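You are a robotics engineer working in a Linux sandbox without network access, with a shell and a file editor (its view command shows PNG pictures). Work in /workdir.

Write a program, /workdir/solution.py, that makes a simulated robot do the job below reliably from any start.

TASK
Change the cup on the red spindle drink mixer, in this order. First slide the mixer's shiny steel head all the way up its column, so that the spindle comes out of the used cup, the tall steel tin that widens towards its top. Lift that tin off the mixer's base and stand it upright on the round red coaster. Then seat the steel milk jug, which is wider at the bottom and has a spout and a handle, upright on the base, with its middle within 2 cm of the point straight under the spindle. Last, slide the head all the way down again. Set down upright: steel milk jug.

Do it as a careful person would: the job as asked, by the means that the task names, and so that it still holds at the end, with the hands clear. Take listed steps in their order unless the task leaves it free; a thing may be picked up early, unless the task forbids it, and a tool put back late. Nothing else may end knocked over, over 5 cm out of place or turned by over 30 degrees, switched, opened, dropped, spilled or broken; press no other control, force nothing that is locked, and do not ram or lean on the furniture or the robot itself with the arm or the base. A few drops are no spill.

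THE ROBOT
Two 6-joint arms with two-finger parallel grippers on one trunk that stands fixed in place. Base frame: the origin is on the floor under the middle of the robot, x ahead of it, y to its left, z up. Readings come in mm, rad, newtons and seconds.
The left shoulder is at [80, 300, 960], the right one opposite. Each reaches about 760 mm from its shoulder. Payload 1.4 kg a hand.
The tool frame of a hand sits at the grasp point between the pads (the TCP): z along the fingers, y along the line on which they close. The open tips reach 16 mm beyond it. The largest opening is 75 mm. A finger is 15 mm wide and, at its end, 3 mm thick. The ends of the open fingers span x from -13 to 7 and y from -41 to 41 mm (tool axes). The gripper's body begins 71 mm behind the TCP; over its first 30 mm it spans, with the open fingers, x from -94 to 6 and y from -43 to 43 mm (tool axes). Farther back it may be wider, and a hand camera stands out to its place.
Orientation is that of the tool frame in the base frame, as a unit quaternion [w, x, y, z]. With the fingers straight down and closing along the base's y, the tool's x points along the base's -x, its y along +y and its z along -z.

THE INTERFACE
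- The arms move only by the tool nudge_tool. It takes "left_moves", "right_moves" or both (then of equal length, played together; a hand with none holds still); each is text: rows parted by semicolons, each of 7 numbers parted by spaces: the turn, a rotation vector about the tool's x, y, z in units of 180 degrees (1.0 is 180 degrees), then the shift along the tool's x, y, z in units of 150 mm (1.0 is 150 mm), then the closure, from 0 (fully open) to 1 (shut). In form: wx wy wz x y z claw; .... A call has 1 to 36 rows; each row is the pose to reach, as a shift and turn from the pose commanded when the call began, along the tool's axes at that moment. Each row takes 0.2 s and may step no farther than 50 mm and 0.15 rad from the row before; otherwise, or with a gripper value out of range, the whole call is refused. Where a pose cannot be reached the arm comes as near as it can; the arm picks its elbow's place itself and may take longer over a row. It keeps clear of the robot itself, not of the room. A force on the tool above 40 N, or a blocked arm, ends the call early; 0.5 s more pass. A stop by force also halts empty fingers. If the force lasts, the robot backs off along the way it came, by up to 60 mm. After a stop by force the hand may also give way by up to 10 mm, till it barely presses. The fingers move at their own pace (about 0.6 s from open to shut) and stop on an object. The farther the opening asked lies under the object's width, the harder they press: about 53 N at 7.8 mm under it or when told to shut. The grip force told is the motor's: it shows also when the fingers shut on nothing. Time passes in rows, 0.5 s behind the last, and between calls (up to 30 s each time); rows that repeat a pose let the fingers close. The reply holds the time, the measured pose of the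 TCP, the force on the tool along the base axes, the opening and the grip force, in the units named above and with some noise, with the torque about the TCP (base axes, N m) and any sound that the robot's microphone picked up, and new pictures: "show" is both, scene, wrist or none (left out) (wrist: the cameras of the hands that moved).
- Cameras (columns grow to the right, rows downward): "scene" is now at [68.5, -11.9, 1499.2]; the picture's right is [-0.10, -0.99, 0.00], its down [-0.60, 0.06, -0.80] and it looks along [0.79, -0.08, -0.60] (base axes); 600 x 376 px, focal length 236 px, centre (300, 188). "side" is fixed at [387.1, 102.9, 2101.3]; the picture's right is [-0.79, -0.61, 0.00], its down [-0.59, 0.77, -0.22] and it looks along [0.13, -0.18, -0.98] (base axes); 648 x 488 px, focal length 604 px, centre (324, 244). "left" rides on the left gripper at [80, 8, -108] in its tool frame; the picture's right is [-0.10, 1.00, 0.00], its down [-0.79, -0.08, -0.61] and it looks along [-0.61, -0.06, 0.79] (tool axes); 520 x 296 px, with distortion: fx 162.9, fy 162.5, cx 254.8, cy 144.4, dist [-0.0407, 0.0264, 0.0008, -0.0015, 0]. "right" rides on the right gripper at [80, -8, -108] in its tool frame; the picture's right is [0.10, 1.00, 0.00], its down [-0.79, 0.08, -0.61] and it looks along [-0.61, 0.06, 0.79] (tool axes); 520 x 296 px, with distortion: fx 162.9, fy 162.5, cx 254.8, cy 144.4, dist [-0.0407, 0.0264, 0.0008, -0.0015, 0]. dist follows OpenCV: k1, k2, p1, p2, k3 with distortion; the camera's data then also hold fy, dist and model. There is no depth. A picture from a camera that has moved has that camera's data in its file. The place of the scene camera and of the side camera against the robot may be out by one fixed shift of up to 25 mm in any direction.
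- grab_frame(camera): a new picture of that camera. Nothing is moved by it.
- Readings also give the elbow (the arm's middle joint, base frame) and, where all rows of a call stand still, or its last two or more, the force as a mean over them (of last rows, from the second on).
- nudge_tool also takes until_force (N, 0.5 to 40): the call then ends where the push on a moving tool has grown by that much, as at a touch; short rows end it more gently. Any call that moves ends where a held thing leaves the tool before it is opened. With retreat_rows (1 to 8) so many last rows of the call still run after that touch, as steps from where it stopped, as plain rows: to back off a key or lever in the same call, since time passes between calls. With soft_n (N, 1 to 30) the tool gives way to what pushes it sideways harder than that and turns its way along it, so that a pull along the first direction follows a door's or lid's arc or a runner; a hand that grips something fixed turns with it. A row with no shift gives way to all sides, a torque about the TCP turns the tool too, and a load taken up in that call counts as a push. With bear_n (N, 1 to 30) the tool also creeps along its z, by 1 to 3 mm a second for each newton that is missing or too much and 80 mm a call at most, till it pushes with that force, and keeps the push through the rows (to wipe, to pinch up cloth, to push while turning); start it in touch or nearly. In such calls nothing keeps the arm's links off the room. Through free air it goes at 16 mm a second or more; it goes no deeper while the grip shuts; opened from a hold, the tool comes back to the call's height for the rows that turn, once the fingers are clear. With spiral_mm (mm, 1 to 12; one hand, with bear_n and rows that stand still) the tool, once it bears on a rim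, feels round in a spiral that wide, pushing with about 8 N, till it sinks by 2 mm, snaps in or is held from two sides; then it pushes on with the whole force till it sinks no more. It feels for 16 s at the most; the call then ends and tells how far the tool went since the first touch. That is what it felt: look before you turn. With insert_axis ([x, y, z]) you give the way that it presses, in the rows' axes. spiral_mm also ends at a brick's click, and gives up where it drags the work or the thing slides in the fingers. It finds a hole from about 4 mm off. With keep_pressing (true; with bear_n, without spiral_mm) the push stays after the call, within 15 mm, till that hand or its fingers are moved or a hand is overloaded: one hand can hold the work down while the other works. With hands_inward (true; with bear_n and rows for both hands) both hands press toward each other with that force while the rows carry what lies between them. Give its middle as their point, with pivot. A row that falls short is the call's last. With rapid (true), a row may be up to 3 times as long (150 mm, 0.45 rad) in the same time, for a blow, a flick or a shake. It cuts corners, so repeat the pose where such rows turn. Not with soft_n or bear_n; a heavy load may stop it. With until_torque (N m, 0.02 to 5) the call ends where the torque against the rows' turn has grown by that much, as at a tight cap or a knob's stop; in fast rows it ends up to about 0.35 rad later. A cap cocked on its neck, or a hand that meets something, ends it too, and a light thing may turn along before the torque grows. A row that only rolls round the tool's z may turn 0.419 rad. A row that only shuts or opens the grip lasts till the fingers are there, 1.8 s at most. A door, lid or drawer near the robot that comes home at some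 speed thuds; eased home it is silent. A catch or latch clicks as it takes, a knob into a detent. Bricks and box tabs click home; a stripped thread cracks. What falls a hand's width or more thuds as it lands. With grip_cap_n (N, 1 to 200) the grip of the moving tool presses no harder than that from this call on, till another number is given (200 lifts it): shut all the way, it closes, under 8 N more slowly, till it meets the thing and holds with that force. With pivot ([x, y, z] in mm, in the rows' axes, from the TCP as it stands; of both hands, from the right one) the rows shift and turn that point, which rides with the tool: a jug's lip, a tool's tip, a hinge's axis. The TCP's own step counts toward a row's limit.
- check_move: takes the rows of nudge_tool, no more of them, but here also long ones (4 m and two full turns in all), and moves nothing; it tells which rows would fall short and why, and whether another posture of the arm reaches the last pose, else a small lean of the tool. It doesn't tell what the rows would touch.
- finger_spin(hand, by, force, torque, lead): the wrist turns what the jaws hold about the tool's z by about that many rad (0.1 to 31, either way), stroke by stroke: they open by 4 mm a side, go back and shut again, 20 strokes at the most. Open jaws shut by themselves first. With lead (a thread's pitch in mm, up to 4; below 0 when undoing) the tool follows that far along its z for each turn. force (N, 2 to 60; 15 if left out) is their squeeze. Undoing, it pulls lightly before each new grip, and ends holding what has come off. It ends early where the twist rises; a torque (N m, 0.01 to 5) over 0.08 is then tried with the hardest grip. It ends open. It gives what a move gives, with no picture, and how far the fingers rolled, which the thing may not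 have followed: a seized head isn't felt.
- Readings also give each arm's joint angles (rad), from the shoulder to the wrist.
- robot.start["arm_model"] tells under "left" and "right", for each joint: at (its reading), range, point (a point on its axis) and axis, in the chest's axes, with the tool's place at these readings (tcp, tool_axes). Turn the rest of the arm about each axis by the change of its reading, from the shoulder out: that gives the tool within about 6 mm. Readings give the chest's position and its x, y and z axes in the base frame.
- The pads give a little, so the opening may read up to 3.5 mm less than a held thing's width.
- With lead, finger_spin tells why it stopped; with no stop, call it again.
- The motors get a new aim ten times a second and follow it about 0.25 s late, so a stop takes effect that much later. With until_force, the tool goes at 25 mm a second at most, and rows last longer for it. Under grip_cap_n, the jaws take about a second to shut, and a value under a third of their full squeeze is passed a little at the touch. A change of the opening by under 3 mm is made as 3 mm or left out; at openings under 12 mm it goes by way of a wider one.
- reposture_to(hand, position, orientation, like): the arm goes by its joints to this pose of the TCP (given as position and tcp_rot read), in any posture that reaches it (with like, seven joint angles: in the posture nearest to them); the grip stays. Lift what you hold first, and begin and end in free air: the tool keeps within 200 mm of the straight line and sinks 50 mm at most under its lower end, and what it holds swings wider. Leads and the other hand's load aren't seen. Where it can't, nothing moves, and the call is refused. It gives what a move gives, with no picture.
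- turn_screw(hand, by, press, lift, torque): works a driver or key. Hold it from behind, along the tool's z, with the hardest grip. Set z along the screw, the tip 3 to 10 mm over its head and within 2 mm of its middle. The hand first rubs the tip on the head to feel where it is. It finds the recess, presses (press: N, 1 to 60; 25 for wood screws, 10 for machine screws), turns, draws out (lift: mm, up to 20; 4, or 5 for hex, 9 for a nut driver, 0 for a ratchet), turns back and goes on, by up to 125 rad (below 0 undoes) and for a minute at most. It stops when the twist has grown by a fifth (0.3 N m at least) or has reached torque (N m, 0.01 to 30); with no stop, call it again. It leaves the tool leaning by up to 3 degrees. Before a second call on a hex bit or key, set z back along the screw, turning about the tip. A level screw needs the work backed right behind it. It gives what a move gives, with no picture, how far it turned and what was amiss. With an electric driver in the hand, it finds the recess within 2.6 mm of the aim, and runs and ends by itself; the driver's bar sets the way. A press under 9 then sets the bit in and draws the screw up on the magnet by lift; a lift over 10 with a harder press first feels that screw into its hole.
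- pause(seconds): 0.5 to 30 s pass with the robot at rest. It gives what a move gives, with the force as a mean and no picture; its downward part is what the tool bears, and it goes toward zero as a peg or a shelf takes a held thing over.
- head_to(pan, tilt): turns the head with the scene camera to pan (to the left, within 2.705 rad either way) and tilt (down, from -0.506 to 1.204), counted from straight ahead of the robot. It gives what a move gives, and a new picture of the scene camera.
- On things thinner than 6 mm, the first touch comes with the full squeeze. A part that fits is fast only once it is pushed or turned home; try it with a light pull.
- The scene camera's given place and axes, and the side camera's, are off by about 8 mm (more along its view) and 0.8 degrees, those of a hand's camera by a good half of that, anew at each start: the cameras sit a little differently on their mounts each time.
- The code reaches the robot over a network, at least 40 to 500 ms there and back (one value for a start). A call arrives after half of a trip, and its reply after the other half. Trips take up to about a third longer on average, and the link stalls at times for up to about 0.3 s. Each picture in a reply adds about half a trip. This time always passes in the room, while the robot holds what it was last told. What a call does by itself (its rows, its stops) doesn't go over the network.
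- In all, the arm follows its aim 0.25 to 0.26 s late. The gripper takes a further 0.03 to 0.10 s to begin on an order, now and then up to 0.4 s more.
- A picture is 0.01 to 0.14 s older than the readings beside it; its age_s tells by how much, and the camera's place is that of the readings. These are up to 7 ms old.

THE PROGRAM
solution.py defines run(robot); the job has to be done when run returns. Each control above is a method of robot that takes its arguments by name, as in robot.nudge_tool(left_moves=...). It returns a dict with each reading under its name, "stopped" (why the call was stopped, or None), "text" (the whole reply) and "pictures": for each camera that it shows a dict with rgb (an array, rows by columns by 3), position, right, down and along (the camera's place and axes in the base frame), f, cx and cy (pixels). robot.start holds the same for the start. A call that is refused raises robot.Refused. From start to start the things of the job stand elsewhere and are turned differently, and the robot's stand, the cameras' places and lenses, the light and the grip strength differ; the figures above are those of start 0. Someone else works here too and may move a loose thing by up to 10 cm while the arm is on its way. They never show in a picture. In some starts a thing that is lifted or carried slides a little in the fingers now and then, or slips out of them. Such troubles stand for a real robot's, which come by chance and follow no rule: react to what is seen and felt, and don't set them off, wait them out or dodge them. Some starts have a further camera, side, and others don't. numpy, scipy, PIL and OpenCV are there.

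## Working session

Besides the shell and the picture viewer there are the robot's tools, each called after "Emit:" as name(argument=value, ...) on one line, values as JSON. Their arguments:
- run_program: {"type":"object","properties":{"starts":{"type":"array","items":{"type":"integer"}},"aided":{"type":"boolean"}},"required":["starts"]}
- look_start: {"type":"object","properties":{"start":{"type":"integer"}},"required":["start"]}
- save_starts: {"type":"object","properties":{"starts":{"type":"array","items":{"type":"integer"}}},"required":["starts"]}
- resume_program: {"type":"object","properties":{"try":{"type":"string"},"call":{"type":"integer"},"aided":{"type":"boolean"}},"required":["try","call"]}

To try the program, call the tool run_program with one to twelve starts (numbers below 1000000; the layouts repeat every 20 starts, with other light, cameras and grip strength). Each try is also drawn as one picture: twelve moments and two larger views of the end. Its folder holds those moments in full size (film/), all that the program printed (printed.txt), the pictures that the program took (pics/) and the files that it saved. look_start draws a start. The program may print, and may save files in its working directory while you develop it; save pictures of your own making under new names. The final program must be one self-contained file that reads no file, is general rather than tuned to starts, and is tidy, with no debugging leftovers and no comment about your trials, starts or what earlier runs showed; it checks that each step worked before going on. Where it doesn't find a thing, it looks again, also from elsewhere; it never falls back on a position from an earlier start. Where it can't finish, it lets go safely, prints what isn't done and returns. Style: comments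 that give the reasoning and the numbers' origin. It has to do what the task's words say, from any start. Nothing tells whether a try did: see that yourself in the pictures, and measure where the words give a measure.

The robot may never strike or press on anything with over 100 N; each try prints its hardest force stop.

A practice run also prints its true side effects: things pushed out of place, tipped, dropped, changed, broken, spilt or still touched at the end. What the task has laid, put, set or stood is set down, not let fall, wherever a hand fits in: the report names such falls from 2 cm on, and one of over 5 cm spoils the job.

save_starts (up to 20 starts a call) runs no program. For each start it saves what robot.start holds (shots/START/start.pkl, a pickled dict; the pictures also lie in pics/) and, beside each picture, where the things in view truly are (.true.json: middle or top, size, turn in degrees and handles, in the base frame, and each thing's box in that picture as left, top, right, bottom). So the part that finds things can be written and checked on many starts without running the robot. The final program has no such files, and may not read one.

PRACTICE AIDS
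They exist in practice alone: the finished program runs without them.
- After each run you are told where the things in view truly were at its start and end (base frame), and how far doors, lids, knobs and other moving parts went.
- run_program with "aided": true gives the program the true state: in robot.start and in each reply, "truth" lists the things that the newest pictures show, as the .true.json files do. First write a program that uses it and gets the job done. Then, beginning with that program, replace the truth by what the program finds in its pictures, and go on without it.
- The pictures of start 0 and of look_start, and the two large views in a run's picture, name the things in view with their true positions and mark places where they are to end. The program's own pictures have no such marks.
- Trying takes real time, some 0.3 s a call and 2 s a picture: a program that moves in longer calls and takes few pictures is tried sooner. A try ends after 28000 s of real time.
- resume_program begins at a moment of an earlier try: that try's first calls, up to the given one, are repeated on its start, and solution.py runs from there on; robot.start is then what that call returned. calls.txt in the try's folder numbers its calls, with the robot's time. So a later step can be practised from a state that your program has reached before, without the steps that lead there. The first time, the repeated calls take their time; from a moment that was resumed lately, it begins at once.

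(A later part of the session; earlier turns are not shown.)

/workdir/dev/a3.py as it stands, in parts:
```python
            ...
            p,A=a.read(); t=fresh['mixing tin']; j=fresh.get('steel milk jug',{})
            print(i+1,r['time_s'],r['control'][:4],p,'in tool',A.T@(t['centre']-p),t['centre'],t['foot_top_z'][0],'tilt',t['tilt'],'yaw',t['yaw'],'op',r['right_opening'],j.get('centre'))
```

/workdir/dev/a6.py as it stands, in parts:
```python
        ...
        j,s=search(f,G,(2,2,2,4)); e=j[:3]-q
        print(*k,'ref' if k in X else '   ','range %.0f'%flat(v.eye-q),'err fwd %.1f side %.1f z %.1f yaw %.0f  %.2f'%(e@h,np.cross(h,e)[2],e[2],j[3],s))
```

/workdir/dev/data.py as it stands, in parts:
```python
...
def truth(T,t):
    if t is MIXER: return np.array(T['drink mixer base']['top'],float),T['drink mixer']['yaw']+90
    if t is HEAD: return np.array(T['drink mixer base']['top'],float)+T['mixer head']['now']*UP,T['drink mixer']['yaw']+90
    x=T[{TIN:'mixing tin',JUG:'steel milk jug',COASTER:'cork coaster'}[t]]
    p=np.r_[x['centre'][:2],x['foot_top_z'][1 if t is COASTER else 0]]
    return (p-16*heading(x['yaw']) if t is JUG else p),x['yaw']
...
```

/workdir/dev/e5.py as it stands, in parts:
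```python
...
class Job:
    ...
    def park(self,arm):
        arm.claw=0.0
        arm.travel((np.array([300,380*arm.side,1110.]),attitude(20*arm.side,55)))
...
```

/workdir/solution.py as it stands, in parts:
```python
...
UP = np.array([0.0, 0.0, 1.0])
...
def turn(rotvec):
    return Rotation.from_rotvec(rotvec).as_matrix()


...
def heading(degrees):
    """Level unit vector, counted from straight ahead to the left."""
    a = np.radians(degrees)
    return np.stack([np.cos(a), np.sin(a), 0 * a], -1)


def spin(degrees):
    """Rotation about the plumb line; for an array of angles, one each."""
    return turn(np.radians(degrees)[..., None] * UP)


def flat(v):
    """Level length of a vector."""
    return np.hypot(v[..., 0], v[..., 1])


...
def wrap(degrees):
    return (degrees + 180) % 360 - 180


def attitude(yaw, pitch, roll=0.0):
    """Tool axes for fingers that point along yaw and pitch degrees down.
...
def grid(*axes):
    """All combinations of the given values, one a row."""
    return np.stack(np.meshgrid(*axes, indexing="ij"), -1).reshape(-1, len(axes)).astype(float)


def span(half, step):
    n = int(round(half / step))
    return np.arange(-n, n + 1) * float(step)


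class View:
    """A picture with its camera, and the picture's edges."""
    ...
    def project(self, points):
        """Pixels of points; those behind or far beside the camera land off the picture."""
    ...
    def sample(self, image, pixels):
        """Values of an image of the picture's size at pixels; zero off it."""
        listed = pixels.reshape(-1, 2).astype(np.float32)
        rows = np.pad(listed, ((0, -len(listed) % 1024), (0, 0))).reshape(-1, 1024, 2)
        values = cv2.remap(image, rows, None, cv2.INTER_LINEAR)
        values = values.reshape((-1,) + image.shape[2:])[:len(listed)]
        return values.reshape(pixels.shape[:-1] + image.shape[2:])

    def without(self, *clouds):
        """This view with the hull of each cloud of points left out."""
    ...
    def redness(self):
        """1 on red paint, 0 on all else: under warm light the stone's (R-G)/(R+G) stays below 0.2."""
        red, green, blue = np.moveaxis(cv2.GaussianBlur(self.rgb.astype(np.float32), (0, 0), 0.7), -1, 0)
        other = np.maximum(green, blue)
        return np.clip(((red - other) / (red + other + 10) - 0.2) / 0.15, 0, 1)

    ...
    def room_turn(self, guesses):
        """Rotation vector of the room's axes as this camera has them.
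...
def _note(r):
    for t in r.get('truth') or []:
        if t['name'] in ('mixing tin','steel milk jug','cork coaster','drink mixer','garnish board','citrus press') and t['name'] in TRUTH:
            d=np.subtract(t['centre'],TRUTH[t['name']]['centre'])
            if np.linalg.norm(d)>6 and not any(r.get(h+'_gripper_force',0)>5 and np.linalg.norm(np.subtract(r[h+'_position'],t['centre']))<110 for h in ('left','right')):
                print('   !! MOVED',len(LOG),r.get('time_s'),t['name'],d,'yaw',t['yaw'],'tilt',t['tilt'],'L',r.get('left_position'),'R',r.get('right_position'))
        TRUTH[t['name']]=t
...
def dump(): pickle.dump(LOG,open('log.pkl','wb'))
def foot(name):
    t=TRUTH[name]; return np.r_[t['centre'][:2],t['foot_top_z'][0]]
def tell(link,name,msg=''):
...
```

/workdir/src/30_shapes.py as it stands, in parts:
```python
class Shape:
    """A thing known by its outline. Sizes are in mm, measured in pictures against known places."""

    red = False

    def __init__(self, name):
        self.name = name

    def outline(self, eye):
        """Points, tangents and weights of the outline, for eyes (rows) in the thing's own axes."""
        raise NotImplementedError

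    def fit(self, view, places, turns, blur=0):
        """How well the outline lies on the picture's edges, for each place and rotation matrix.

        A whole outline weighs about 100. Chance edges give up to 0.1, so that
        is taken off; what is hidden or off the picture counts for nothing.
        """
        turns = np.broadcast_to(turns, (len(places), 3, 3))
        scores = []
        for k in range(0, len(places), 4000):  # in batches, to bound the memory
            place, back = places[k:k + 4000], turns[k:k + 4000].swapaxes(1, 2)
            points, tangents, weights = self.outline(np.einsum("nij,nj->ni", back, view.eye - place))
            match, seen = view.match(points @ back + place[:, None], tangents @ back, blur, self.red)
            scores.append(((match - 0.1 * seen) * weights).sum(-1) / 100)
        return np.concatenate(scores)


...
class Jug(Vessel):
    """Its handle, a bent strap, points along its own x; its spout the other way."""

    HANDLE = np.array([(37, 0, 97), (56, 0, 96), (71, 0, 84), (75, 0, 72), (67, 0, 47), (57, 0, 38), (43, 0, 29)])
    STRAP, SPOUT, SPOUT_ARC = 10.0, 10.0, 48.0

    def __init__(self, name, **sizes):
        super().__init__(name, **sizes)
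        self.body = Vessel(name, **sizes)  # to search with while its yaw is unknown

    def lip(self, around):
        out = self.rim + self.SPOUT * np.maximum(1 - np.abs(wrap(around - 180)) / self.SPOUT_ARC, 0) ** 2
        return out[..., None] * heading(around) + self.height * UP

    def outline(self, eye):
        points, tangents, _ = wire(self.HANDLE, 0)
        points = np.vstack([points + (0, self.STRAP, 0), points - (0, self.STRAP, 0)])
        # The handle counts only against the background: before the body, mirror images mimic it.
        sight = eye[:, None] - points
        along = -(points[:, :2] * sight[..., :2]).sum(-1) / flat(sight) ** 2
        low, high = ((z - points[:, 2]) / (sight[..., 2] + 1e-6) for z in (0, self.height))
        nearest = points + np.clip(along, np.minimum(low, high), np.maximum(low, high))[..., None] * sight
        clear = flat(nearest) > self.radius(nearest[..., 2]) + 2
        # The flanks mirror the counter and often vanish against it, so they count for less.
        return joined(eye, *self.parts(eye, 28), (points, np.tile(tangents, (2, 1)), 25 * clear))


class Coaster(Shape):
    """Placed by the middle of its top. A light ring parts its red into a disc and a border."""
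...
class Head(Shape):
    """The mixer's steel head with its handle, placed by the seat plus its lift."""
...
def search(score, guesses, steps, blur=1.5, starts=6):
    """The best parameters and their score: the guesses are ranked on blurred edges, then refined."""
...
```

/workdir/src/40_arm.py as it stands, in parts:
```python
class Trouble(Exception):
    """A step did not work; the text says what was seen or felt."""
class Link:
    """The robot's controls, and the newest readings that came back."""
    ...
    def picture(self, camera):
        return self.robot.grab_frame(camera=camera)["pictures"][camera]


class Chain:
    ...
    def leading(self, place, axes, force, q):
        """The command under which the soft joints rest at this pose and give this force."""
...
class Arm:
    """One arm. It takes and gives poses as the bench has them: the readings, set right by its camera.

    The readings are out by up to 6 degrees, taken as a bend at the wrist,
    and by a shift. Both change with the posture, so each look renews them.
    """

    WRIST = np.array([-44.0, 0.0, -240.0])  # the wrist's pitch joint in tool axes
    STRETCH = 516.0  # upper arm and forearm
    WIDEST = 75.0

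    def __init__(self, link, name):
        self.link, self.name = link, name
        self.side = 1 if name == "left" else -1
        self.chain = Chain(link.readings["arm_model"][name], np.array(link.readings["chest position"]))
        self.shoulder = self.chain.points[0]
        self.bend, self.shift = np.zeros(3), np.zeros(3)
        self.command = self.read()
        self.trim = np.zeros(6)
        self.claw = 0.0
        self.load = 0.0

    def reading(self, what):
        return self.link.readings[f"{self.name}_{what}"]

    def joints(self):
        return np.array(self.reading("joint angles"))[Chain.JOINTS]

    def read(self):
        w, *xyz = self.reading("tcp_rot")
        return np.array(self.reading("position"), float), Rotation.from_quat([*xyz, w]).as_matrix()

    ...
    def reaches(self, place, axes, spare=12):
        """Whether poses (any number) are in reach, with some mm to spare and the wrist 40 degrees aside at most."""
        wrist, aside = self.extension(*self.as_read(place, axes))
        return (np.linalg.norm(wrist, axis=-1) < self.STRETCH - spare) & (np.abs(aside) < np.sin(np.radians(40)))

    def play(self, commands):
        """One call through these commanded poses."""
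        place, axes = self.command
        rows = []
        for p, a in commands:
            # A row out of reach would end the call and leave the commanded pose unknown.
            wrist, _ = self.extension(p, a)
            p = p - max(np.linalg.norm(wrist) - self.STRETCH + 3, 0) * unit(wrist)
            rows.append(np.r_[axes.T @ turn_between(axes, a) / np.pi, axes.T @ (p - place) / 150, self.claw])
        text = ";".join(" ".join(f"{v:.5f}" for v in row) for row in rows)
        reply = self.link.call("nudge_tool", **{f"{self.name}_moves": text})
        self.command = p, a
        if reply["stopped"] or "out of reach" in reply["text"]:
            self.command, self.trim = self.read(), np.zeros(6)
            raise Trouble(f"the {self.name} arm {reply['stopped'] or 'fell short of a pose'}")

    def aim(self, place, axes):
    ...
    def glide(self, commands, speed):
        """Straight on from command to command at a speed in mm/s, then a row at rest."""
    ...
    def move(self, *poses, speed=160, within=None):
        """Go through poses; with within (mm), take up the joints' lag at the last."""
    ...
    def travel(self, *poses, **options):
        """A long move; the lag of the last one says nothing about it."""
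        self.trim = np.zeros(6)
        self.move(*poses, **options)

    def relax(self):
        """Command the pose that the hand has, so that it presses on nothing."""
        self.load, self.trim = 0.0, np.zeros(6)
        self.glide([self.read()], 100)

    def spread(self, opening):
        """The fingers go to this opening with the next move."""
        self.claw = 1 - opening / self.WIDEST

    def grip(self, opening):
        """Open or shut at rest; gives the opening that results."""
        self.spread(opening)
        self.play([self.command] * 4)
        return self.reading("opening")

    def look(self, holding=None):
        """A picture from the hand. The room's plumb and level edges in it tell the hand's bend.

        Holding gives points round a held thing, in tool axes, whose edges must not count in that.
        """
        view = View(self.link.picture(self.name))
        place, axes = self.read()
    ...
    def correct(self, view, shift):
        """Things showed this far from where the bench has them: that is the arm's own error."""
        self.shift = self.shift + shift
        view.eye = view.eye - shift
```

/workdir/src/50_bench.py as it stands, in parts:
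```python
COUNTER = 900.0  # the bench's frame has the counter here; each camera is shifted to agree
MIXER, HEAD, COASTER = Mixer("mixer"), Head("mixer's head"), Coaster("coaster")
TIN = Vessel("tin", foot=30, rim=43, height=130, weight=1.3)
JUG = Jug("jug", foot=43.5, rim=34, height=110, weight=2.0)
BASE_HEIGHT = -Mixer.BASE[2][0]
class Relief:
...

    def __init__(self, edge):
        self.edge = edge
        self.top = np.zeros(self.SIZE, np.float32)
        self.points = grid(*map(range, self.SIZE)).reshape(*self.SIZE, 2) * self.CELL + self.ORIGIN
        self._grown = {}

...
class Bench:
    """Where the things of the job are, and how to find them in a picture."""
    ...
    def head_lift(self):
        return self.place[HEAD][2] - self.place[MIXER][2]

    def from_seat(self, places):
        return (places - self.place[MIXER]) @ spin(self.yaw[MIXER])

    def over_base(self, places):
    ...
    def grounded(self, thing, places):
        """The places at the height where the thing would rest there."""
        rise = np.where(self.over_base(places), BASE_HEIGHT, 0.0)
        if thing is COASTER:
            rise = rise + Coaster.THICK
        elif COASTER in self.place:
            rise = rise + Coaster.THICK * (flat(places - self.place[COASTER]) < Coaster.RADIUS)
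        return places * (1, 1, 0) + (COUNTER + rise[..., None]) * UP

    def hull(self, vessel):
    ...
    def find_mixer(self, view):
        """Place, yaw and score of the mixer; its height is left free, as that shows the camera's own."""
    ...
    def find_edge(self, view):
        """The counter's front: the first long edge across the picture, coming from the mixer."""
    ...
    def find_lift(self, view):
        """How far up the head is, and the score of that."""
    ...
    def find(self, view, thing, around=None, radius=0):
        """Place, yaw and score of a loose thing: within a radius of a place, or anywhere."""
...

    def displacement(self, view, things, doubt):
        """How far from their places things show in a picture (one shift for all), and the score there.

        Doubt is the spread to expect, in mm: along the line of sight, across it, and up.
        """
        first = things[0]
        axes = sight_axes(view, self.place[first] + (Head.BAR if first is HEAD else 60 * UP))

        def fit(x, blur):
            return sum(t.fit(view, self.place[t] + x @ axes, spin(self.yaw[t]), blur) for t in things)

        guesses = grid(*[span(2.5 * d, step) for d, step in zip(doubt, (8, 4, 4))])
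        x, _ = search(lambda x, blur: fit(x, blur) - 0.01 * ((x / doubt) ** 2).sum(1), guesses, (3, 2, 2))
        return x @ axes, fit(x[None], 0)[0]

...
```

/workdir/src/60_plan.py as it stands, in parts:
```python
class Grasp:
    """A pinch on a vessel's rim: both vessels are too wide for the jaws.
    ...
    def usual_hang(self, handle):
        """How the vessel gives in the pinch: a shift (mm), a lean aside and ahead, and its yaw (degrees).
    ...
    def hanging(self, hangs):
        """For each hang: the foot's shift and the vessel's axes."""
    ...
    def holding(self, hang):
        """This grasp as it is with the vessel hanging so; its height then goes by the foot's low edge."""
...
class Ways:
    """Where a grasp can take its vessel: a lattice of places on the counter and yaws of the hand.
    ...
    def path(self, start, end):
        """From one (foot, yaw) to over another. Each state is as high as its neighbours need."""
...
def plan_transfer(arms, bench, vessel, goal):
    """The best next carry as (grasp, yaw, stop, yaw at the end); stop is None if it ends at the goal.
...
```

```bash
cd /workdir; python3 - <<'EOF'
p='/workdir/src/40_arm.py'; s=open(p).read()
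s=s.replace('''        self.command = self.read()
        self.trim = np.zeros(6)
        self.claw = 0.0
''','''        self.sighted = False
        self.command, self.astray = self.read(), False
        self.trim = np.zeros(6)
        self.claw = 0.0
''')
s=s.replace('''            self.command, self.trim = self.read(), np.zeros(6)
            raise Trouble(f"the {self.name} arm {reply['stopped'] or 'fell short of a pose'}")
''','''            self.command, self.trim, self.astray = self.read(), np.zeros(6), True
            raise Trouble(f"the {self.name} arm was stopped: {reply['stopped'] or 'out of reach'}")
''')
s=s.replace('''    def relax(self):''','''    def park(self):
        """Beside the trunk, out of the head's view."""
        self.spread(self.WIDEST)
        self.travel((np.array([300.0, 380 * self.side, self.CRUISE]), attitude(20 * self.side, 55)))
        if self.astray:
            # After a stop the commanded pose is only guessed. Rows are relative; this control is not.
            place, axes = self.command
            self.link.call("reposture_to", hand=self.name, position=place.tolist(),
                           orientation=np.roll(Rotation.from_matrix(axes).as_quat(), 1).tolist())
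            self.astray = False

    def face(self, place, yaw):
        """A look at a place from before and above, as near as shows the mixer's whole base."""
        for back in range(170, 330, 10):
            pose = (place - back * heading(yaw)) * (1, 1, 0) + self.CRUISE * UP, attitude(yaw, 50)
            if self.reaches(*pose):
                break
        self.spread(self.WIDEST)
        self.travel(pose)
        return self.look()

    def relax(self):''')
s=s.replace('''    WIDEST = 75.0
''','''    WIDEST = 75.0
    CRUISE = 1110.0  # at this height the fingers pass 40 mm over the tin on the base
''')
s=s.replace('''        self.spread(opening)
        self.play([self.command] * 4)
        return self.reading("opening")
''','''        self.spread(opening)
        command = self.command
        try:
            self.play([command] * 4)
        except Trouble:
            # A thing that settles between the pads can be taken for one that has left them.
            self.command = command
            self.play([command] * 4)
        return self.reading("opening")
''')
s=s.replace('''        self.shift = self.shift + shift
        view.eye = view.eye - shift
''','''        self.shift, self.sighted = self.shift + shift, True
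        view.eye = view.eye - shift

    def hulls(self):
        """Points round the hand and round the forearm."""
        place, axes = self.pose()
        cube = grid(*[(-45, 45)] * 3)
        hand = np.vstack([grid((-13, 7), (-20, 20), (16,)), grid((-94, 100), (-45, 45), (-71, -130)), self.WRIST + cube])
        return place + hand @ axes.T, np.vstack([place + axes @ self.WRIST + cube, self.reading("elbow") + cube])
''')
open(p,'w').write(s)

p='/workdir/src/50_bench.py'; s=open(p).read()
s=s.replace('''        if thing is COASTER:
            # The vessels mirror red, and one may stand on it.
            view = view.without(*[self.hull(v) for v in (TIN, JUG) if v in self.place])
            red = view.sample(view.redness(), view.project(places[:, None] + 35 * heading(np.arange(0, 360, 30))))
            places = places[red.mean(1) > 0.15]
''','''        others = [v for v in (TIN, JUG) if v is not thing and v in self.place]
        if thing is COASTER:
            # The vessels mirror red, and one may stand on it.
            view = view.without(*map(self.hull, others))
            red = view.sample(view.redness(), view.project(places[:, None] + 35 * heading(np.arange(0, 360, 30))))
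            places = places[red.mean(1) > 0.15]
        else:
            for other in others:
                places = places[flat(places - self.place[other]) > TIN.foot + JUG.foot - 10]
''')
open(p,'w').write(s)
EOF
cat > src/70_lookout.py <<'EOF'


class Lookout:
    """Keeps the bench up to date with the head's camera, and sets the hands right by it."""

    GAZES = (0.0, 0.68), (-0.4, 0.75), (0.4, 0.75)  # pan and tilt; the first shows the raised head too
    MOVED = 15  # the head's camera places things within 8 mm

    def __init__(self, link, arms, bench):
        self.link, self.arms, self.bench = link, arms, bench
        self.errors = {}

    def scene(self, gaze):
        """The head's picture, levelled by the room's edges and shifted to agree on the mixer; None without it."""
        bench = self.bench
        view = View(self.link.call("head_to", pan=gaze[0], tilt=gaze[1])["pictures"]["scene"])
        if gaze in self.errors:
            level, shift = self.errors[gaze]
            view.axes = view.axes @ level
        else:
            found = view.room_turn(np.radians(grid(*[span(2, 2)] * 3)))
            level = np.eye(3) if found is None else turn(found)
            view.axes = view.axes @ level
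            if MIXER in bench.place:
                shift, score = bench.displacement(view, [MIXER], (8, 6, 6))
            else:
                seat, yaw, score = bench.find_mixer(view)
            if score < 0.2:
                return None
            if MIXER not in bench.place:
                shift = (seat[2] - COUNTER - BASE_HEIGHT) * UP
                bench.place[MIXER] = seat - shift
                bench.yaw[MIXER] = bench.yaw[HEAD] = yaw
            self.errors[gaze] = level, shift
        view.eye = view.eye - shift
        return view

    def views(self):
        """Pictures from more and more places: the head's gazes, then each hand's."""
        for gaze in self.GAZES:
            view = self.scene(gaze)
            if view is not None:
                yield view
        if MIXER in self.bench.place:
            for arm in self.arms:
                for y in (250, 0):
                    yield arm.face(np.array([self.bench.place[MIXER][0] - 80, y * arm.side, COUNTER]), 0)
                arm.park()

    def spot(self, view, thing, radius=None):
        """Whether the view shows the thing: still in its place, or clearly in another, which is then noted."""
        bench = self.bench
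        known = bench.place.get(thing)
        stayed = 0.0 if known is None else bench.find(view, thing, known, 12)[2]
        place, yaw, score = bench.find(view, thing, known, radius) if radius else bench.find(view, thing)
        if score > max(Bench.CLEAR, stayed + 0.05) and (known is None or flat(place - known) > self.MOVED):
            bench.place[thing], bench.yaw[thing] = place, yaw
            return True
        # The tin hides most of the coaster that it stands on.
        covered = thing is COASTER and known is not None and flat(bench.place.get(TIN, 0) - known) < Coaster.RADIUS
        return stayed > Bench.FAINT or covered

    def survey(self):
        """Find all the things of the job. The arms are parked."""
        bench, missing = self.bench, [HEAD, TIN, JUG, COASTER]
        for view in self.views():
            if bench.edge is None:
                bench.edge = bench.find_edge(view)
            if HEAD in missing:
                lift, score = bench.find_lift(view)
                if score > 0.08:
                    bench.set_lift(lift)
                    missing.remove(HEAD)
            missing = [thing for thing in missing if thing is HEAD or not self.spot(view, thing)]
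            if not missing:
                return
        if MIXER not in bench.place:
            missing = [MIXER]
        raise Trouble("no picture shows the " + " or the ".join(thing.name for thing in missing))

    def watch(self, arm, held):
        """With a vessel in hand: whether another loose thing has been moved."""
        view = self.scene(self.GAZES[0])
        if view is None:
            return False
        view = view.without(*arm.hulls(), self.bench.hull(held))
        things = [thing for thing in (TIN, JUG, COASTER) if thing is not held]
        before = [self.bench.place[thing] for thing in things]
        for thing in things:
            self.spot(view, thing, 110)
        return any(flat(self.bench.place[thing] - place) > 0 for thing, place in zip(things, before))

    def align(self, arm, view, things, doubt):
        """Set an arm right by things that its picture shows. Doubt is as in Bench.displacement."""
        bench, thing = self.bench, things[0]
        shift, score = bench.displacement(view, things, doubt)
        gone = score < Bench.FAINT
        if thing not in (MIXER, HEAD):
            place, _, elsewhere = bench.find(view, thing, bench.place[thing], 110)
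            gone = gone or (elsewhere > score + 0.05 and flat(place - shift - bench.place[thing]) > self.MOVED)
            if gone:
                del bench.place[thing]
        if gone:
            raise Trouble(f"the {arm.name} hand's camera doesn't show the {thing.name} where it stood")
        arm.correct(view, shift)

    def sight(self, arm, thing, yaw):
        """Face a thing and set the arm right by it; for one on the mixer's base, by the mixer."""
        bench = self.bench
        view = arm.face(bench.place[thing], yaw)
        mark = MIXER if bench.over_base(bench.place[thing]) else thing
        # Unsighted, the arm and the head's camera disagree by up to 40 mm; from posture to posture, by 10.
        self.align(arm, view, [mark], (10, 8, 7) if arm.sighted else (16, 16, 14))
        if mark is not thing:
            self.refine(view, thing)
        elif thing is JUG:
            bench.yaw[JUG] = bench.find(view, JUG, bench.place[JUG], 4)[1]

    def refine(self, view, vessel):
        """Take a vessel's place from a hand's picture."""
        bench = self.bench
        place, yaw, score = bench.find(view, vessel, bench.place.pop(vessel), 45)
        if score < 0.18:
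            raise Trouble(f"the hand's camera doesn't show the {vessel.name} where it should stand")
        bench.place[vessel], bench.yaw[vessel] = place, yaw
EOF
cat > src/75_steps.py <<'EOF'


class Slide:
    """Slides the mixer's head to an end of its column, by the bar of its handle."""

    def __init__(self, lookout, up):
        self.lookout, self.bench, self.up = lookout, lookout.bench, up
        self.arm = min(lookout.arms, key=lambda arm: flat(self.bench.place[MIXER] - arm.shoulder))
        self.ahead = heading(self.bench.yaw[MIXER])

    def bar(self):
        return self.bench.place[HEAD] + spin(self.bench.yaw[HEAD]) @ Head.BAR

    def run(self):
        arm, bench = self.arm, self.bench
        self.lookout.sight(arm, MIXER, bench.yaw[MIXER])
        # The fingers close above and below the bar. Pointing them up a little lengthens the reach.
        top = self.bar() + (Head.TRAVEL - bench.head_lift() + 10) * UP
        for pitch in (-5, -15, -25):
            axes = attitude(bench.yaw[MIXER], pitch, -90 * arm.side)
            if arm.reaches(top, axes, 20):
                break
        arm.spread(45)
        try:
            arm.travel((self.bar() - 110 * self.ahead, axes), within=6)
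            view = arm.look()
            self.lookout.align(arm, view, [HEAD, MIXER], (7, 7, 7))
            arm.move((self.bar() - 45 * self.ahead, axes), within=4)
            arm.move((self.bar() - 4 * self.ahead, axes), within=3, speed=50)
            if not 6 < arm.grip(0) < 15:  # the bar is 12 mm thick
                raise Trouble("the fingers didn't shut on the bar of the mixer's head")
            arm.relax()
            self.push()
        finally:
            arm.relax()
            arm.grip(45)
            place, axes = arm.pose()
            arm.move((place - np.clip(110 + (place - self.bar()) @ self.ahead, 0, 130) * self.ahead, axes), speed=80)

    def push(self):
        """Strokes along the column, until one at the end of the travel gains nothing."""
        arm, bench = self.arm, self.bench
        way = 1 if self.up else -1
        # The head moves at about 17 N upwards and 4 N downwards: friction, and its own weight.
        force = 18 if self.up else -6
        (origin, axes), joints, lift = arm.read(), arm.joints(), bench.head_lift()

        def pushing(z, share):
            return arm.chain.leading(origin * (1, 1, 0) + z * UP, axes, share * force * UP, joints)

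        for _ in range(12):
            z = arm.read()[0][2]
            left = Head.TRAVEL - bench.head_lift() if self.up else bench.head_lift()
            # Once it slips it runs on by up to 15 mm, so the last strokes are short and it is eased home.
            stroke = way * np.clip(left - 25, 6, 45)
            # A lead that bent the soft wrist would tip the mixer, so each command is that for a plain force.
            rows = [pushing(z, share) for share in np.sin(np.linspace(0, np.pi / 2, 15)[1:])]
            rows += [pushing(z + part * stroke, 1) for part in np.minimum(np.arange(1, 16) / 12, 1)]
            rows += [pushing(z + stroke, share) for share in np.linspace(1, 0, 8)[1:]]
            arm.play(rows)
            now = arm.read()[0][2]
            bench.place[HEAD] = bench.place[MIXER] + (lift + now - origin[2]) * UP
            if way * (now - z) < 1.5:
                if left < 8 and abs(force) > (19 if self.up else 7):
                    return
                force += 2 * way
                if abs(force) > (26 if self.up else 14):
                    break
        raise Trouble(f"the mixer's head stopped {bench.head_lift():.0f} mm up its column")


class Carry:
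    """Takes a vessel by its rim and stands it at its goal, or at a stop on the way."""

    def __init__(self, lookout, vessel, goal):
        self.lookout, self.bench, self.vessel, self.goal = lookout, lookout.bench, vessel, goal
        self.grasp, self.yaw, self.stop, self.end_yaw = plan_transfer(lookout.arms, self.bench, vessel, goal)
        self.arm, self.held, self.hang = self.grasp.arm, self.grasp, None

    def run(self):
        arm, bench, lookout, vessel = self.arm, self.bench, self.lookout, self.vessel
        lookout.sight(arm, vessel, self.yaw)
        end_shift = None
        if self.stop is None:
            # The vessel will block the hand's view, so the goal is sighted beforehand.
            shift = arm.shift
            lookout.sight(arm, self.goal, self.end_yaw)
            end_shift, arm.shift = arm.shift, shift
            lookout.sight(arm, vessel, self.yaw)
        self.hover()
        origin, shift = bench.place[vessel], arm.shift
        try:
            self.pinch()
            self.bring(self.target, self.end_yaw, shift if end_shift is None else end_shift)
        except Trouble:
            if self.holds():
                self.bring(lambda: origin, self.yaw, shift)
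            raise
        finally:
            self.let_go()
        view = arm.face(bench.place[vessel if self.stop is not None else self.goal], self.end_yaw)
        if bench.over_base(bench.place[vessel]):
            lookout.align(arm, view, [MIXER], (3, 3, 3))
        lookout.refine(view, vessel)

    def target(self):
        if self.stop is not None:
            return self.stop
        if self.vessel is JUG:
            return self.bench.place[self.goal] - Jug.MIDDLE / 2 * heading(self.end_yaw + self.hang[5])
        return self.bench.place[self.goal]

    def hover(self):
        """A last look, from just before and above the rim: the steeper, the surer its range."""
        arm, foot = self.arm, self.bench.place[self.vessel]
        if self.bench.over_base(foot):
            pose = self.grasp.pose(foot, self.yaw, back=50, up=35)
        else:
            place = self.grasp.pose(foot, self.yaw, back=35, up=65)[0]
            poses = [(place, attitude(self.yaw, pitch)) for pitch in (45, 35, 25, self.grasp.pitch)]
            pose = next((pose for pose in poses if arm.reaches(*pose)), poses[-1])
        arm.move(pose, within=6)
        self.lookout.align(arm, arm.look(), [self.vessel], (4, 5, 4))

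    def holds(self):
        # The wall reads 4 to 11 mm in the pinch, as flat pads lie on its curve.
        return self.arm.claw == 1 and 2 < self.arm.reading("opening") < 14

    def pinch(self):
        arm, grasp, foot = self.arm, self.grasp, self.bench.place[self.vessel]
        arm.spread(Grasp.OPENING)
        arm.move(grasp.pose(foot, self.yaw, back=22, up=grasp.depth + 10), within=2.5, speed=60)
        arm.move(grasp.pose(foot, self.yaw), within=2.5, speed=40)
        arm.grip(0)
        if not self.holds():
            raise Trouble(f"the fingers didn't shut on the {self.vessel.name}'s wall")
        self.hang = grasp.usual_hang(wrap(self.bench.yaw[self.vessel] - self.yaw))
        self.held, arm.load = grasp.holding(self.hang), self.vessel.weight
        arm.move(grasp.pose(foot + (Ways.HOVER + 5) * UP, self.yaw), speed=40)
        self.check_hold()
        self.measure()

    def check_hold(self):
        """Note where the vessel is, and make sure that it is still in the hand."""
        foot, yaw = self.held.foot()
        self.bench.place[self.vessel], self.bench.yaw[self.vessel] = foot, yaw + self.hang[5]
        if not self.holds():
            raise Trouble(f"the {self.vessel.name} has slipped out of the fingers")

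    def measure(self):
        """How the vessel hangs in the pinch, from the hand's picture."""
        arm, grasp, vessel = self.arm, self.grasp, self.vessel
        view = arm.look(holding=(vessel.hull() - self.held.offset) @ grasp.axes)
        foot, _ = grasp.foot()
        turned = arm.pose()[1] @ grasp.axes.T
        jug = vessel is JUG
        doubt = np.array([4, 2.5, 4, 2, 3 if jug else 5, 12])

        def score(x, blur):
            shift, axes = grasp.hanging(self.hang + x)
            return vessel.fit(view, foot + shift @ turned.T, turned @ axes, blur) - 0.01 * ((x / doubt) ** 2).sum(1)

        guesses = grid(span(12, 4), span(4, 2), span(9, 3), span(2, 2), span(9, 3), span(16 * jug, 8))
        self.hang = self.hang + search(score, guesses, (2, 1, 2, 1, 2, 4 * jug), starts=4)[0]
        self.held = grasp.holding(self.hang)

    def bring(self, target, yaw, end_shift):
        """Carry the vessel to just over target(), in legs, looking about after each."""
        arm, way = self.arm, None
        while way is None or way:
            if way is None:
                way = Ways(self.held, self.bench, spare=0).path(self.held.foot(), (target(), yaw))
            leg, way = way[:7], way[7:]
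            # The arm's error goes over from that seen at the start to that seen at the end.
            arm.shift = arm.shift + (end_shift - arm.shift) * len(leg) / (len(leg) + len(way))
            arm.move(*[self.held.pose(*state) for state in leg], within=7, speed=80)
            self.check_hold()
            if self.lookout.watch(arm, self.vessel):
                way = None
        self.measure()
        arm.move(self.held.pose(target() + 12 * UP, yaw), within=2.5, speed=50)
        self.check_hold()

    def lower(self):
        """Down in short steps until the hand sinks no more. Friction also holds it at times, so the
        farther from where the foot should touch, the more steps have to gain nothing."""
        arm, still = self.arm, 0
        for _ in range(40):
            z = arm.read()[0][2]
            arm.glide([(arm.command[0] - 5 * UP, arm.command[1])], 30)
            self.check_hold()
            foot = self.bench.place[self.vessel]
            height = foot[2] - self.bench.grounded(self.vessel, foot)[2]
            still = still + 1 if z - arm.read()[0][2] < 1.5 else 0
            if still >= (1 if height < 4 else 2 if height < 9 else 4):
                return

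    def let_go(self):
        """Set down what is held, open, and draw the fingers out up and back."""
        arm, bench, vessel = self.arm, self.bench, self.vessel
        try:
            if self.holds() and self.hang is not None:
                self.lower()
        finally:
            if self.hang is not None:
                bench.place[vessel] = bench.grounded(vessel, bench.place[vessel])
            arm.relax()
            arm.grip(Grasp.OPENING)
            (place, axes), back = arm.pose(), -heading(self.grasp.foot()[1])
            clear = place + 22 * back + (self.grasp.depth + 12) * UP
            arm.move((clear, axes), (clear + 40 * back + 15 * UP, axes), speed=50)
EOF
cat > src/79_job.py <<'EOF'


class Job:
    """Looks, does the first thing that is still to be done, and looks again."""

    ROUNDS = 16  # a job with no trouble takes five

    def __init__(self, robot):
        link = Link(robot)
        self.arms, self.bench = (Arm(link, "left"), Arm(link, "right")), Bench()
        self.lookout = Lookout(link, self.arms, self.bench)
        self.pushed = None  # the end to which the head was last felt to go: True for the top

    def tin_off(self):
        return flat(self.bench.place[TIN] - self.bench.place[COASTER])

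    def jug_off(self):
        """From under the spindle to the farther of the jug's two middles: its body's, and that with the handle."""
        axis = self.bench.place[JUG] - self.bench.place[MIXER]
        return max(flat(axis), flat(axis + Jug.MIDDLE * heading(self.bench.yaw[JUG])))

    def undone(self):
        """What is left to do, in order, each with its step."""
        bench, steps = self.bench, []
        # Up to 20 mm off, the tin's foot is wholly on the coaster; for both, 3 mm go to the camera's doubt.
        tin_done, jug_done = self.tin_off() < 17, self.jug_off() < 17
        if not jug_done and not (self.pushed is True and bench.head_lift() == Head.TRAVEL):
            steps.append(("slide the head up", lambda: self.slide(True)))
        if not tin_done:
            steps.append(("stand the tin on the coaster", lambda: self.carry(TIN, COASTER)))
        if not jug_done:
            steps.append(("seat the jug under the spindle", lambda: self.carry(JUG, MIXER)))
        if not (jug_done and self.pushed is False and bench.head_lift() == 0):
            steps.append(("slide the head down", lambda: self.slide(False)))
        return steps

    def slide(self, up):
        self.pushed = None
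        Slide(self.lookout, up).run()
        self.pushed = up

    def carry(self, vessel, goal):
        for arm in self.arms:
            if not arm.sighted:
                # How far an arm truly reaches decides where the other has to leave the vessel.
                near = min((MIXER, COASTER), key=lambda thing: flat(self.bench.place[thing] - arm.shoulder))
                self.lookout.sight(arm, near, 0)
                self.clear()
        Carry(self.lookout, vessel, goal).run()

    def clear(self):
        """Park the arms: first straight back till the hand is before the mixer, then aside."""
        for arm in self.arms:
            place, axes = arm.pose()
            if place[0] > 330:
                arm.spread(arm.reading("opening"))
                front = self.bench.place[MIXER][0] - 170 if MIXER in self.bench.place else place[0] - 40
                arm.travel((np.array([min(place[0], front), place[1], max(place[2], Arm.CRUISE)]), axes))
            if place[0] > 330 or arm.astray:
                arm.park()

    def run(self):
        """Gives what is left undone."""
        left = ["all of it"]
        for arm in self.arms:
            # The hands start low before the counter's edge.
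            arm.travel((arm.pose()[0] + (-40, 0, 150), attitude(0, 75)))
            arm.park()
        for rounds_left in range(self.ROUNDS, -1, -1):
            try:
                self.lookout.survey()
            except Trouble as trouble:
                print(f"Giving up: {trouble}.")
                break
            finally:
                self.clear()
            steps = self.undone()
            left = [name for name, _ in steps]
            if not steps or not rounds_left:
                break
            try:
                steps[0][1]()
            except Trouble as trouble:
                print(f"Could not {left[0]}: {trouble}.")
            self.clear()
        return left


def run(robot):
    left = Job(robot).run()
    print("Not done: " + "; ".join(left) + "." if left else "Done.")
EOF
python3 - <<'EOF'
p='/workdir/src/50_bench.py'; s=open(p).read()
s=s.replace('''    def from_seat(self''','''    def set_lift(self, lift):
        """Pictures tell the head's lift within 10 mm; near an end of its travel it is taken to be there."""
        end = 0.0 if lift < Head.TRAVEL / 2 else Head.TRAVEL
        self.place[HEAD] = self.place[MIXER] + (end if abs(lift - end) < 15 else lift) * UP

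    def from_seat(self''')
s=s.replace("return self.place[HEAD][2] - self.place[MIXER][2]","return round(self.place[HEAD][2] - self.place[MIXER][2])")
open(p,'w').write(s)
p='/workdir/src/30_shapes.py'; s=open(p).read()
s=s.replace('''    STRAP, SPOUT, SPOUT_ARC = 10.0, 10.0, 48.0
''','''    STRAP, SPOUT, SPOUT_ARC = 10.0, 10.0, 48.0
    MIDDLE = 16.0  # from the body's axis to the middle of the whole, handle included
''')
open(p,'w').write(s)
EOF
cat > dev/log.py <<'EOF'


import pickle, functools, traceback, time as _time
np.set_printoptions(precision=1,suppress=True,linewidth=200)
LOG=[]; TRUTH={}; EV=[]; _F=open('dbg.txt','w'); _J=[]
NAMES={TIN:'mixing tin',JUG:'steel milk jug',COASTER:'cork coaster',MIXER:'drink mixer base'}
def say(*a):
    t=LOG[-1].get('time_s',0) if LOG else 0
    print('%5.1f %3d'%(t,len(LOG)),*a,file=_F,flush=True)
def true(t):
    if t is HEAD: return true(MIXER)+TRUTH.get('mixer head',{}).get('now',np.nan)*UP
    x=TRUTH.get(NAMES[t])
    if x is None: return np.full(3,np.nan)
    if t is MIXER: return np.array(x['top'],float)
    p=np.r_[x['centre'][:2],x['foot_top_z'][1 if t is COASTER else 0]]
    return p-16*heading(x['yaw']) if t is JUG else p
def tv(v):
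    x=TRUTH.get(NAMES[v]); return f"T{true(v)} tilt {x['tilt']} yaw {x['yaw']}" if x else ''
_call=Link.call
def _note(r):
    for t in r.get('truth') or []:
        if t['name'] in TRUTH and 'centre' in t and t['name'] not in ('mixer head','mixer spindle'):
            d=np.subtract(t['centre'],TRUTH[t['name']]['centre'])
            if np.linalg.norm(d)>6 and not any(r.get(h+'_opening',99)<32 and np.linalg.norm(np.subtract(r[h+'_position'],t['centre']))<110 for h in ('left','right')):
                say('!! MOVED',t['name'],d,'yaw',t.get('yaw'),'tilt',t.get('tilt'),'L',np.subtract(r.get('left_position',[0]*3),t['centre'])+d,'R',np.subtract(r.get('right_position',[0]*3),t['centre'])+d)
        TRUTH[t['name']]=t
def call(self,control,**a):
    r=_call(self,control,**a); LOG.append(dict(r,control=control)); _note(r)
    heard=[l for l in r['text'].split('\n') if 'heard' in l]
    if r['stopped'] or heard or control=='reposture_to': say('!! call',control,r['stopped'],heard)
    return r
def pic(self,c):
    r=self.robot.grab_frame(camera=c); LOG.append({**self.readings,**r,'control':'grab'}); _note(r); return r['pictures'][c]
Link.call=call; Link.picture=pic
def after(cls,name,fn):
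    old=getattr(cls,name)
    def new(self,*a,**k):
        try: r=old(self,*a,**k)
        except Trouble as e:
            if not hasattr(e,'told'): say('!! TROUBLE in',name,e); e.told=1
            raise
        fn(self,r,*a,**k); return r
    setattr(cls,name,new)
def keep(kind,view,**k):
    EV.append(dict(k,kind=kind,i=len(LOG),T=dict(TRUTH),v={**view.__dict__,'_fields':{}},place={t.name:p for t,p in _J[0].bench.place.items()},yaw={t.name:p for t,p in _J[0].bench.yaw.items()}))
after(Job,'__init__',lambda s,r,robot:(_J.append(s),_note(robot.start)))
def _survey(s,r):
    b=s.bench; m=b.place[MIXER]-true(MIXER)
    say('SURVEY frame',m,'yaw %.1f'%b.yaw[MIXER],'lift',b.head_lift(),*[f"{t.name} {b.place[t][:2]} e{(b.place[t]-true(t)-m)[:2]}" for t in (TIN,JUG,COASTER)],'jugyaw %.0f'%b.yaw[JUG],'off %.1f %.1f'%(_J[0].tin_off(),_J[0].jug_off()))
after(Lookout,'survey',_survey)
def _disp(s,r,view,things,doubt):
    say('  disp',[t.name for t in things],r[0],'%.2f'%r[1]); keep('disp',view,things=[t.name for t in things],doubt=doubt,r=r)
after(Bench,'displacement',_disp)
def _find(s,r,view,thing,around=None,radius=0):
    if r[0] is not None and radius not in (12,4):
        known=s.place.get(thing)
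        if radius==45 or (known is not None and flat(r[0]-known)>15 and r[2]>0.2) or known is None:
            say('  find',thing.name,radius,r[0],'yaw %.0f'%r[1],'%.2f'%r[2],'err',r[0]-true(thing)-s.place[MIXER]+true(MIXER),tv(thing))
    if radius==45: keep('refine',view,thing=thing.name,r=r)
after(Bench,'find',_find)
after(Lookout,'align',lambda s,r,arm,view,things,doubt:say('  align',arm.name,'shift',arm.shift,'bend',np.degrees(arm.bend),'true shift',arm.shift+s.bench.place[things[0]]-true(things[0])))
after(Lookout,'watch',lambda s,r,*a:r and say('!! WATCH saw a move',*[f"{t.name} {s.bench.place[t][:2]} {tv(t)}" for t in (TIN,JUG,COASTER)]))
after(Lookout,'refine',lambda *a:0); after(Lookout,'sight',lambda *a:0)
after(Carry,'__init__',lambda s,r,*a:say('PLAN',s.vessel.name,s.arm.name,s.grasp.side,s.grasp.pitch,s.yaw,s.stop,s.end_yaw))
def _st(msg):
    def f(s,r,*a,**k):
        arm=s.arm; foot,yaw=s.held.foot(); m=s.bench.place[MIXER]-true(MIXER)
        say('  '+msg,'foot',foot-m,'op',arm.reading('opening'),'trim',arm.trim[:3],tv(s.vessel))
    return f
for n in ('check_hold','hover','let_go'): after(Carry,n,_st(n))
after(Carry,'measure',lambda s,r:say('  HANG',s.hang,'bend',np.degrees(s.arm.bend),'handle %.0f'%(s.held.foot()[1]+s.hang[5]),tv(s.vessel)))
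after(Carry,'bring',lambda s,r,target,yaw,sh:say('  AIM',target()-s.bench.place[MIXER]+true(MIXER),'true goal',true(s.goal)))
after(Carry,'pinch',lambda *a:0)
after(Arm,'grip',lambda s,r,o:say('  grip',o,r,s.reading('gripper_force'),tv(TIN),tv(JUG)))
_look=Arm.look
def look(self,holding=None):
    v=_look(self,holding); keep('look',v,arm=self.name,pose=self.pose(),shift=self.shift,bend=self.bend,held=holding is not None); return v
Arm.look=look
_play=Arm.play
def play(self,commands):
    try: _play(self,commands)
    finally: LOG[-1]['command']=self.command
    if len(commands)==36 and self.claw==1 and self.load==0:
        h=TRUTH.get('mixer head',{}); say('  stroke z %.1f'%self.read()[0][2],h.get('now'),'mixer',true(MIXER),TRUTH.get('drink mixer',{}).get('tilt'),TRUTH.get('drink mixer',{}).get('yaw'))
Arm.play=play
after(Slide,'run',lambda s,r:say('SLID',s.up,s.bench.head_lift(),TRUTH.get('mixer head',{}).get('now')))
_run=run
def run(robot):
    t=_time.process_time()
    try: _run(robot)
    except Exception: say(traceback.format_exc()); raise
    finally:
        if TRUTH:
            j=np.array(TRUTH[NAMES[JUG]]['centre'])-true(MIXER)
            say('END tin',(true(TIN)-true(COASTER))[:2],'jug axis',(true(JUG)-true(MIXER))[:2],'box',j[:2],'worst %.1f'%max(flat(j),flat(true(JUG)-true(MIXER))),'head',TRUTH['mixer head']['now'],'cpu %.0f'%(_time.process_time()-t))
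        pickle.dump([{k:v for k,v in r.items() if k!='pictures' or 'scene' in (v or {})} for r in LOG],open('log.pkl','wb')); pickle.dump(EV,open('ev.pkl','wb'))
EOF
dev/build.sh dev/log.py; python3 -m pyflakes solution.py 2>&1 | head; wc -l src/*; df -h /workdir | tail -1
```

```text
python3.13: No module named pyflakes
   69 src/10_base.py
  131 src/20_view.py
  212 src/30_shapes.py
  273 src/40_arm.py
  179 src/50_bench.py
  214 src/60_plan.py
  125 src/70_lookout.py
  211 src/75_steps.py
   91 src/79_job.py
 1505 total
/dev/vda        252G  2.3G   79G   3% /
```

Emit:
run_program(starts=[40,42,36], aided=true)

```text
start 40: the program ran to its end; ended at 579 s after 219 calls; force stops 0; side effects: none; picture: runs/014_start40/film.png
truly, at the start (base frame, mm): mixer head middle [684.0, -140.0, 1215.0], slid to -0.0 (shut 0.0, open 120.0); mixing tin middle [670.0, -140.0, 985.0], turned 0.0 degrees; cork coaster middle [617.0, 191.0, 902.0], turned 111.0 degrees; steel milk jug middle [534.0, 72.0, 955.0], turned 0.0 degrees; drink mixer base top [670.0, -140.0, 920.0], turned -90.0 degrees; mixer spindle middle [670.0, -140.0, 1038.0], turned to 0.0 degrees (shut 0.0, open 360.0); rocks glass middle [780.0, 260.0, 943.0], turned 0.0 degrees; garnish drawer middle [692.0, 74.0, 751.0], slid to 0.0 (shut 0.0, open 400.0); drink mixer middle [705.0, -140.0, 1116.0], turned -90.0 degrees; lime half middle [795.0, 125.0, 926.0], turned 0.0 degrees; rocks glass middle [800.0, 480.0, 943.0], turned 0.0 degrees
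truly, at the end (base frame, mm): mixer head middle [684.0, -140.0, 1215.0], slid to -0.0 (shut 0.0, open 120.0); mixing tin middle [628.0, 188.0, 970.0], turned 10.0 degrees; cork coaster middle [617.0, 191.0, 902.0], turned 111.0 degrees; steel milk jug middle [671.0, -152.0, 975.0], turned -67.0 degrees; drink mixer base top [670.0, -140.0, 920.0], turned -90.0 degrees
truly, parts that move: mixer head slides from 0 (shut) to 120 (open) mm: -0 at the start, -0 to 120 on the way, -0 at the end; mixer spindle turns from 0 (shut) to 360 (open) degrees: 0 at the start, 0 to 0 on the way, 0 at the end; garnish drawer slides from 0 (shut) to 400 (open) mm: 0 at the start, 0 to 0 on the way, 0 at the end; mixer speed knob turns from 0 (shut) to 120 (open) degrees: 0 at the start, 0 to 0 on the way, 0 at the end; press ram slides from 0 (shut) to 75 (open) mm: -0 at the start, -0 to -0 on the way, -0 at the end
Could not slide the head up: the mixer's head stopped 116 mm up its column.
Could not stand the tin on the coaster: the right hand's camera doesn't show the tin where it stood.
Could not seat the jug under the spindle: the right arm was stopped: stopped in row 7 (right hand): the held thing left the tool; the commanded pose is now the measured one.
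Done.

start 42: the program ran to its end; ended at 435 s after 179 calls; force stops 0; side effects: none; picture: runs/014_start42/film.png
truly, at the start (base frame, mm): mixer head middle [634.0, -190.0, 1215.0], slid to -0.0 (shut 0.0, open 120.0); mixing tin middle [620.0, -190.0, 985.0], turned 0.0 degrees; cork coaster middle [493.0, 143.0, 902.0], turned 9.0 degrees; steel milk jug middle [551.0, 13.0, 955.0], turned 0.0 degrees; drink mixer base top [620.0, -190.0, 920.0], turned -90.0 degrees; mixer spindle middle [620.0, -190.0, 1038.0], turned to 0.0 degrees (shut 0.0, open 360.0); drink mixer middle [655.0, -190.0, 1116.0], turned -90.0 degrees; rocks glass middle [730.0, 210.0, 943.0], turned 0.0 degrees
truly, at the end (base frame, mm): mixer head middle [634.0, -190.0, 1215.0], slid to -0.0 (shut 0.0, open 120.0); mixing tin middle [503.0, 147.0, 970.0], turned 18.0 degrees; cork coaster middle [493.0, 143.0, 902.0], turned 9.0 degrees; steel milk jug middle [625.0, -201.0, 975.0], turned -59.0 degrees; drink mixer base top [620.0, -190.0, 920.0], turned -90.0 degrees; mixer spindle middle [620.0, -190.0, 1038.0], turned to 31.8 degrees (shut 0.0, open 360.0)
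truly, parts that move: mixer head slides from 0 (shut) to 120 (open) mm: -0 at the start, -0 to 120 on the way, -0 at the end; mixer spindle turns from 0 (shut) to 360 (open) degrees: 0 at the start, -5.5 to 61.9 on the way, 31.8 at the end; garnish drawer slides from 0 (shut) to 400 (open) mm: 0 at the start, 0 to 0 on the way, 0 at the end; mixer speed knob turns from 0 (shut) to 120 (open) degrees: 0 at the start, 0 to 0 on the way, 0 at the end; press ram slides from 0 (shut) to 75 (open) mm: -0 at the start, -0 to -0 on the way, -0 at the end
Done.

start 36: the program crashed; ended at 269 s after 92 calls; force stops 3, the hardest at 40 N; side effects: none; picture: runs/014_start36/film.png
truly, at the start (base frame, mm): mixer head middle [734.0, -240.0, 1215.0], slid to -0.0 (shut 0.0, open 120.0); mixing tin middle [720.0, -240.0, 985.0], turned 0.0 degrees; cork coaster middle [588.0, 240.0, 902.0], turned 40.0 degrees; steel milk jug middle [619.0, 11.0, 955.0], turned 0.0 degrees; drink mixer base top [720.0, -240.0, 920.0], turned -90.0 degrees; mixer spindle middle [720.0, -240.0, 1038.0], turned to 0.0 degrees (shut 0.0, open 360.0); mixer speed knob middle [810.0, -295.0, 933.0], turned to 0.0 degrees (shut 0.0, open 120.0); drink mixer middle [755.0, -240.0, 1116.0], turned -90.0 degrees
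truly, at the end (base frame, mm): mixer head middle [734.0, -240.0, 1335.0], slid to 119.9 (shut 0.0, open 120.0); mixing tin middle [720.0, -240.0, 985.0], turned 0.0 degrees; cork coaster middle [588.0, 240.0, 902.0], turned 40.0 degrees; steel milk jug middle [619.0, 11.0, 955.0], turned 0.0 degrees; drink mixer base top [720.0, -240.0, 920.0], turned -90.0 degrees; mixer spindle middle [720.0, -240.0, 1158.0], turned to -0.0 degrees (shut 0.0, open 360.0)
truly, parts that move: mixer head slides from 0 (shut) to 120 (open) mm: -0 at the start, -0 to 120 on the way, 119.9 at the end; mixer spindle turns from 0 (shut) to 360 (open) degrees: 0 at the start, 0 to 0 on the way, -0 at the end; mixer speed knob turns from 0 (shut) to 120 (open) degrees: 0 at the start, 0 to 0 on the way, 0 at the end
Could not slide the head up: the right arm was stopped: stopped in row 25 (right hand): the force on the tool passed its limit at 40 N (the readings are from after the stop); the commanded pose is now the measured one.
Could not slide the head up: the right arm was stopped: stopped in row 23 (right hand): the force on the tool passed its limit at 40 N (the readings are from after the stop); the commanded pose is now the measured one.
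Could not slide the head up: the right arm was stopped: stopped in row 21 (right hand): the force on the tool passed its limit at 40 N (the readings are from after the stop); the commanded pose is now the measured one.
Could not stand the tin on the coaster: nudge_tool was refused: -0.00133 is not a number from 0 to 1.
Traceback (most recent call last):
  File "solution.py", line 1595, in run
    try: _run(robot)
         ~~~~^^^^^^^
  File "solution.py", line 1504, in run
    left = Job(robot).run()
  File "solution.py", line 1499, in run
    self.clear()
    ~~~~~~~~~~^^
  File "solution.py", line 1472, in clear
    arm.travel((np.array([min(place[0], front), place[1], max(place[2], Arm.CRUISE)]), axes))
    ~~~~~~~~~~^^^^^^^^^^^^^^^^^^^^^^^^^^^^^^^^^^^^^^^^^^^^^^^^^^^^^^^^^^^^^^^^^^^^^^^^^^^^^^^
  File "solution.py", line 607, in travel
    self.move(*poses, **options)
    ~~~~~~~~~^^^^^^^^^^^^^^^^^^^
  File "solution.py", line 588, in move
    self.glide([self.aim(*pose) for pose in poses], speed)
    ~~~~~~~~~~^^^^^^^^^^^^^^^^^^^^^^^^^^^^^^^^^^^^^^^^^^^^
  File "solution.py", line 584, in glide
    self.play(rows[k:k + 36])
    ~~~~~~~~~^^^^^^^^^^^^^^^^
  File "solution.py", line 1586, in play
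    try: _play(self,commands)
         ~~~~~^^^^^^^^^^^^^^^
  File "solution.py", line 562, in play
    reply = self.link.call("nudge_tool", **{f"{self.name}_moves": text})
  File "solution.py", line 1533, in call
    r=_call(self,control,**a); LOG.append(dict(r,control=control)); _note(r)
  File "solution.py", line 430, in call
    raise Trouble(f"{control} was refused: {refusal}") from None
<run_path>.Trouble: nudge_tool was refused: -0.00133 is not a number from 0 to 1
```

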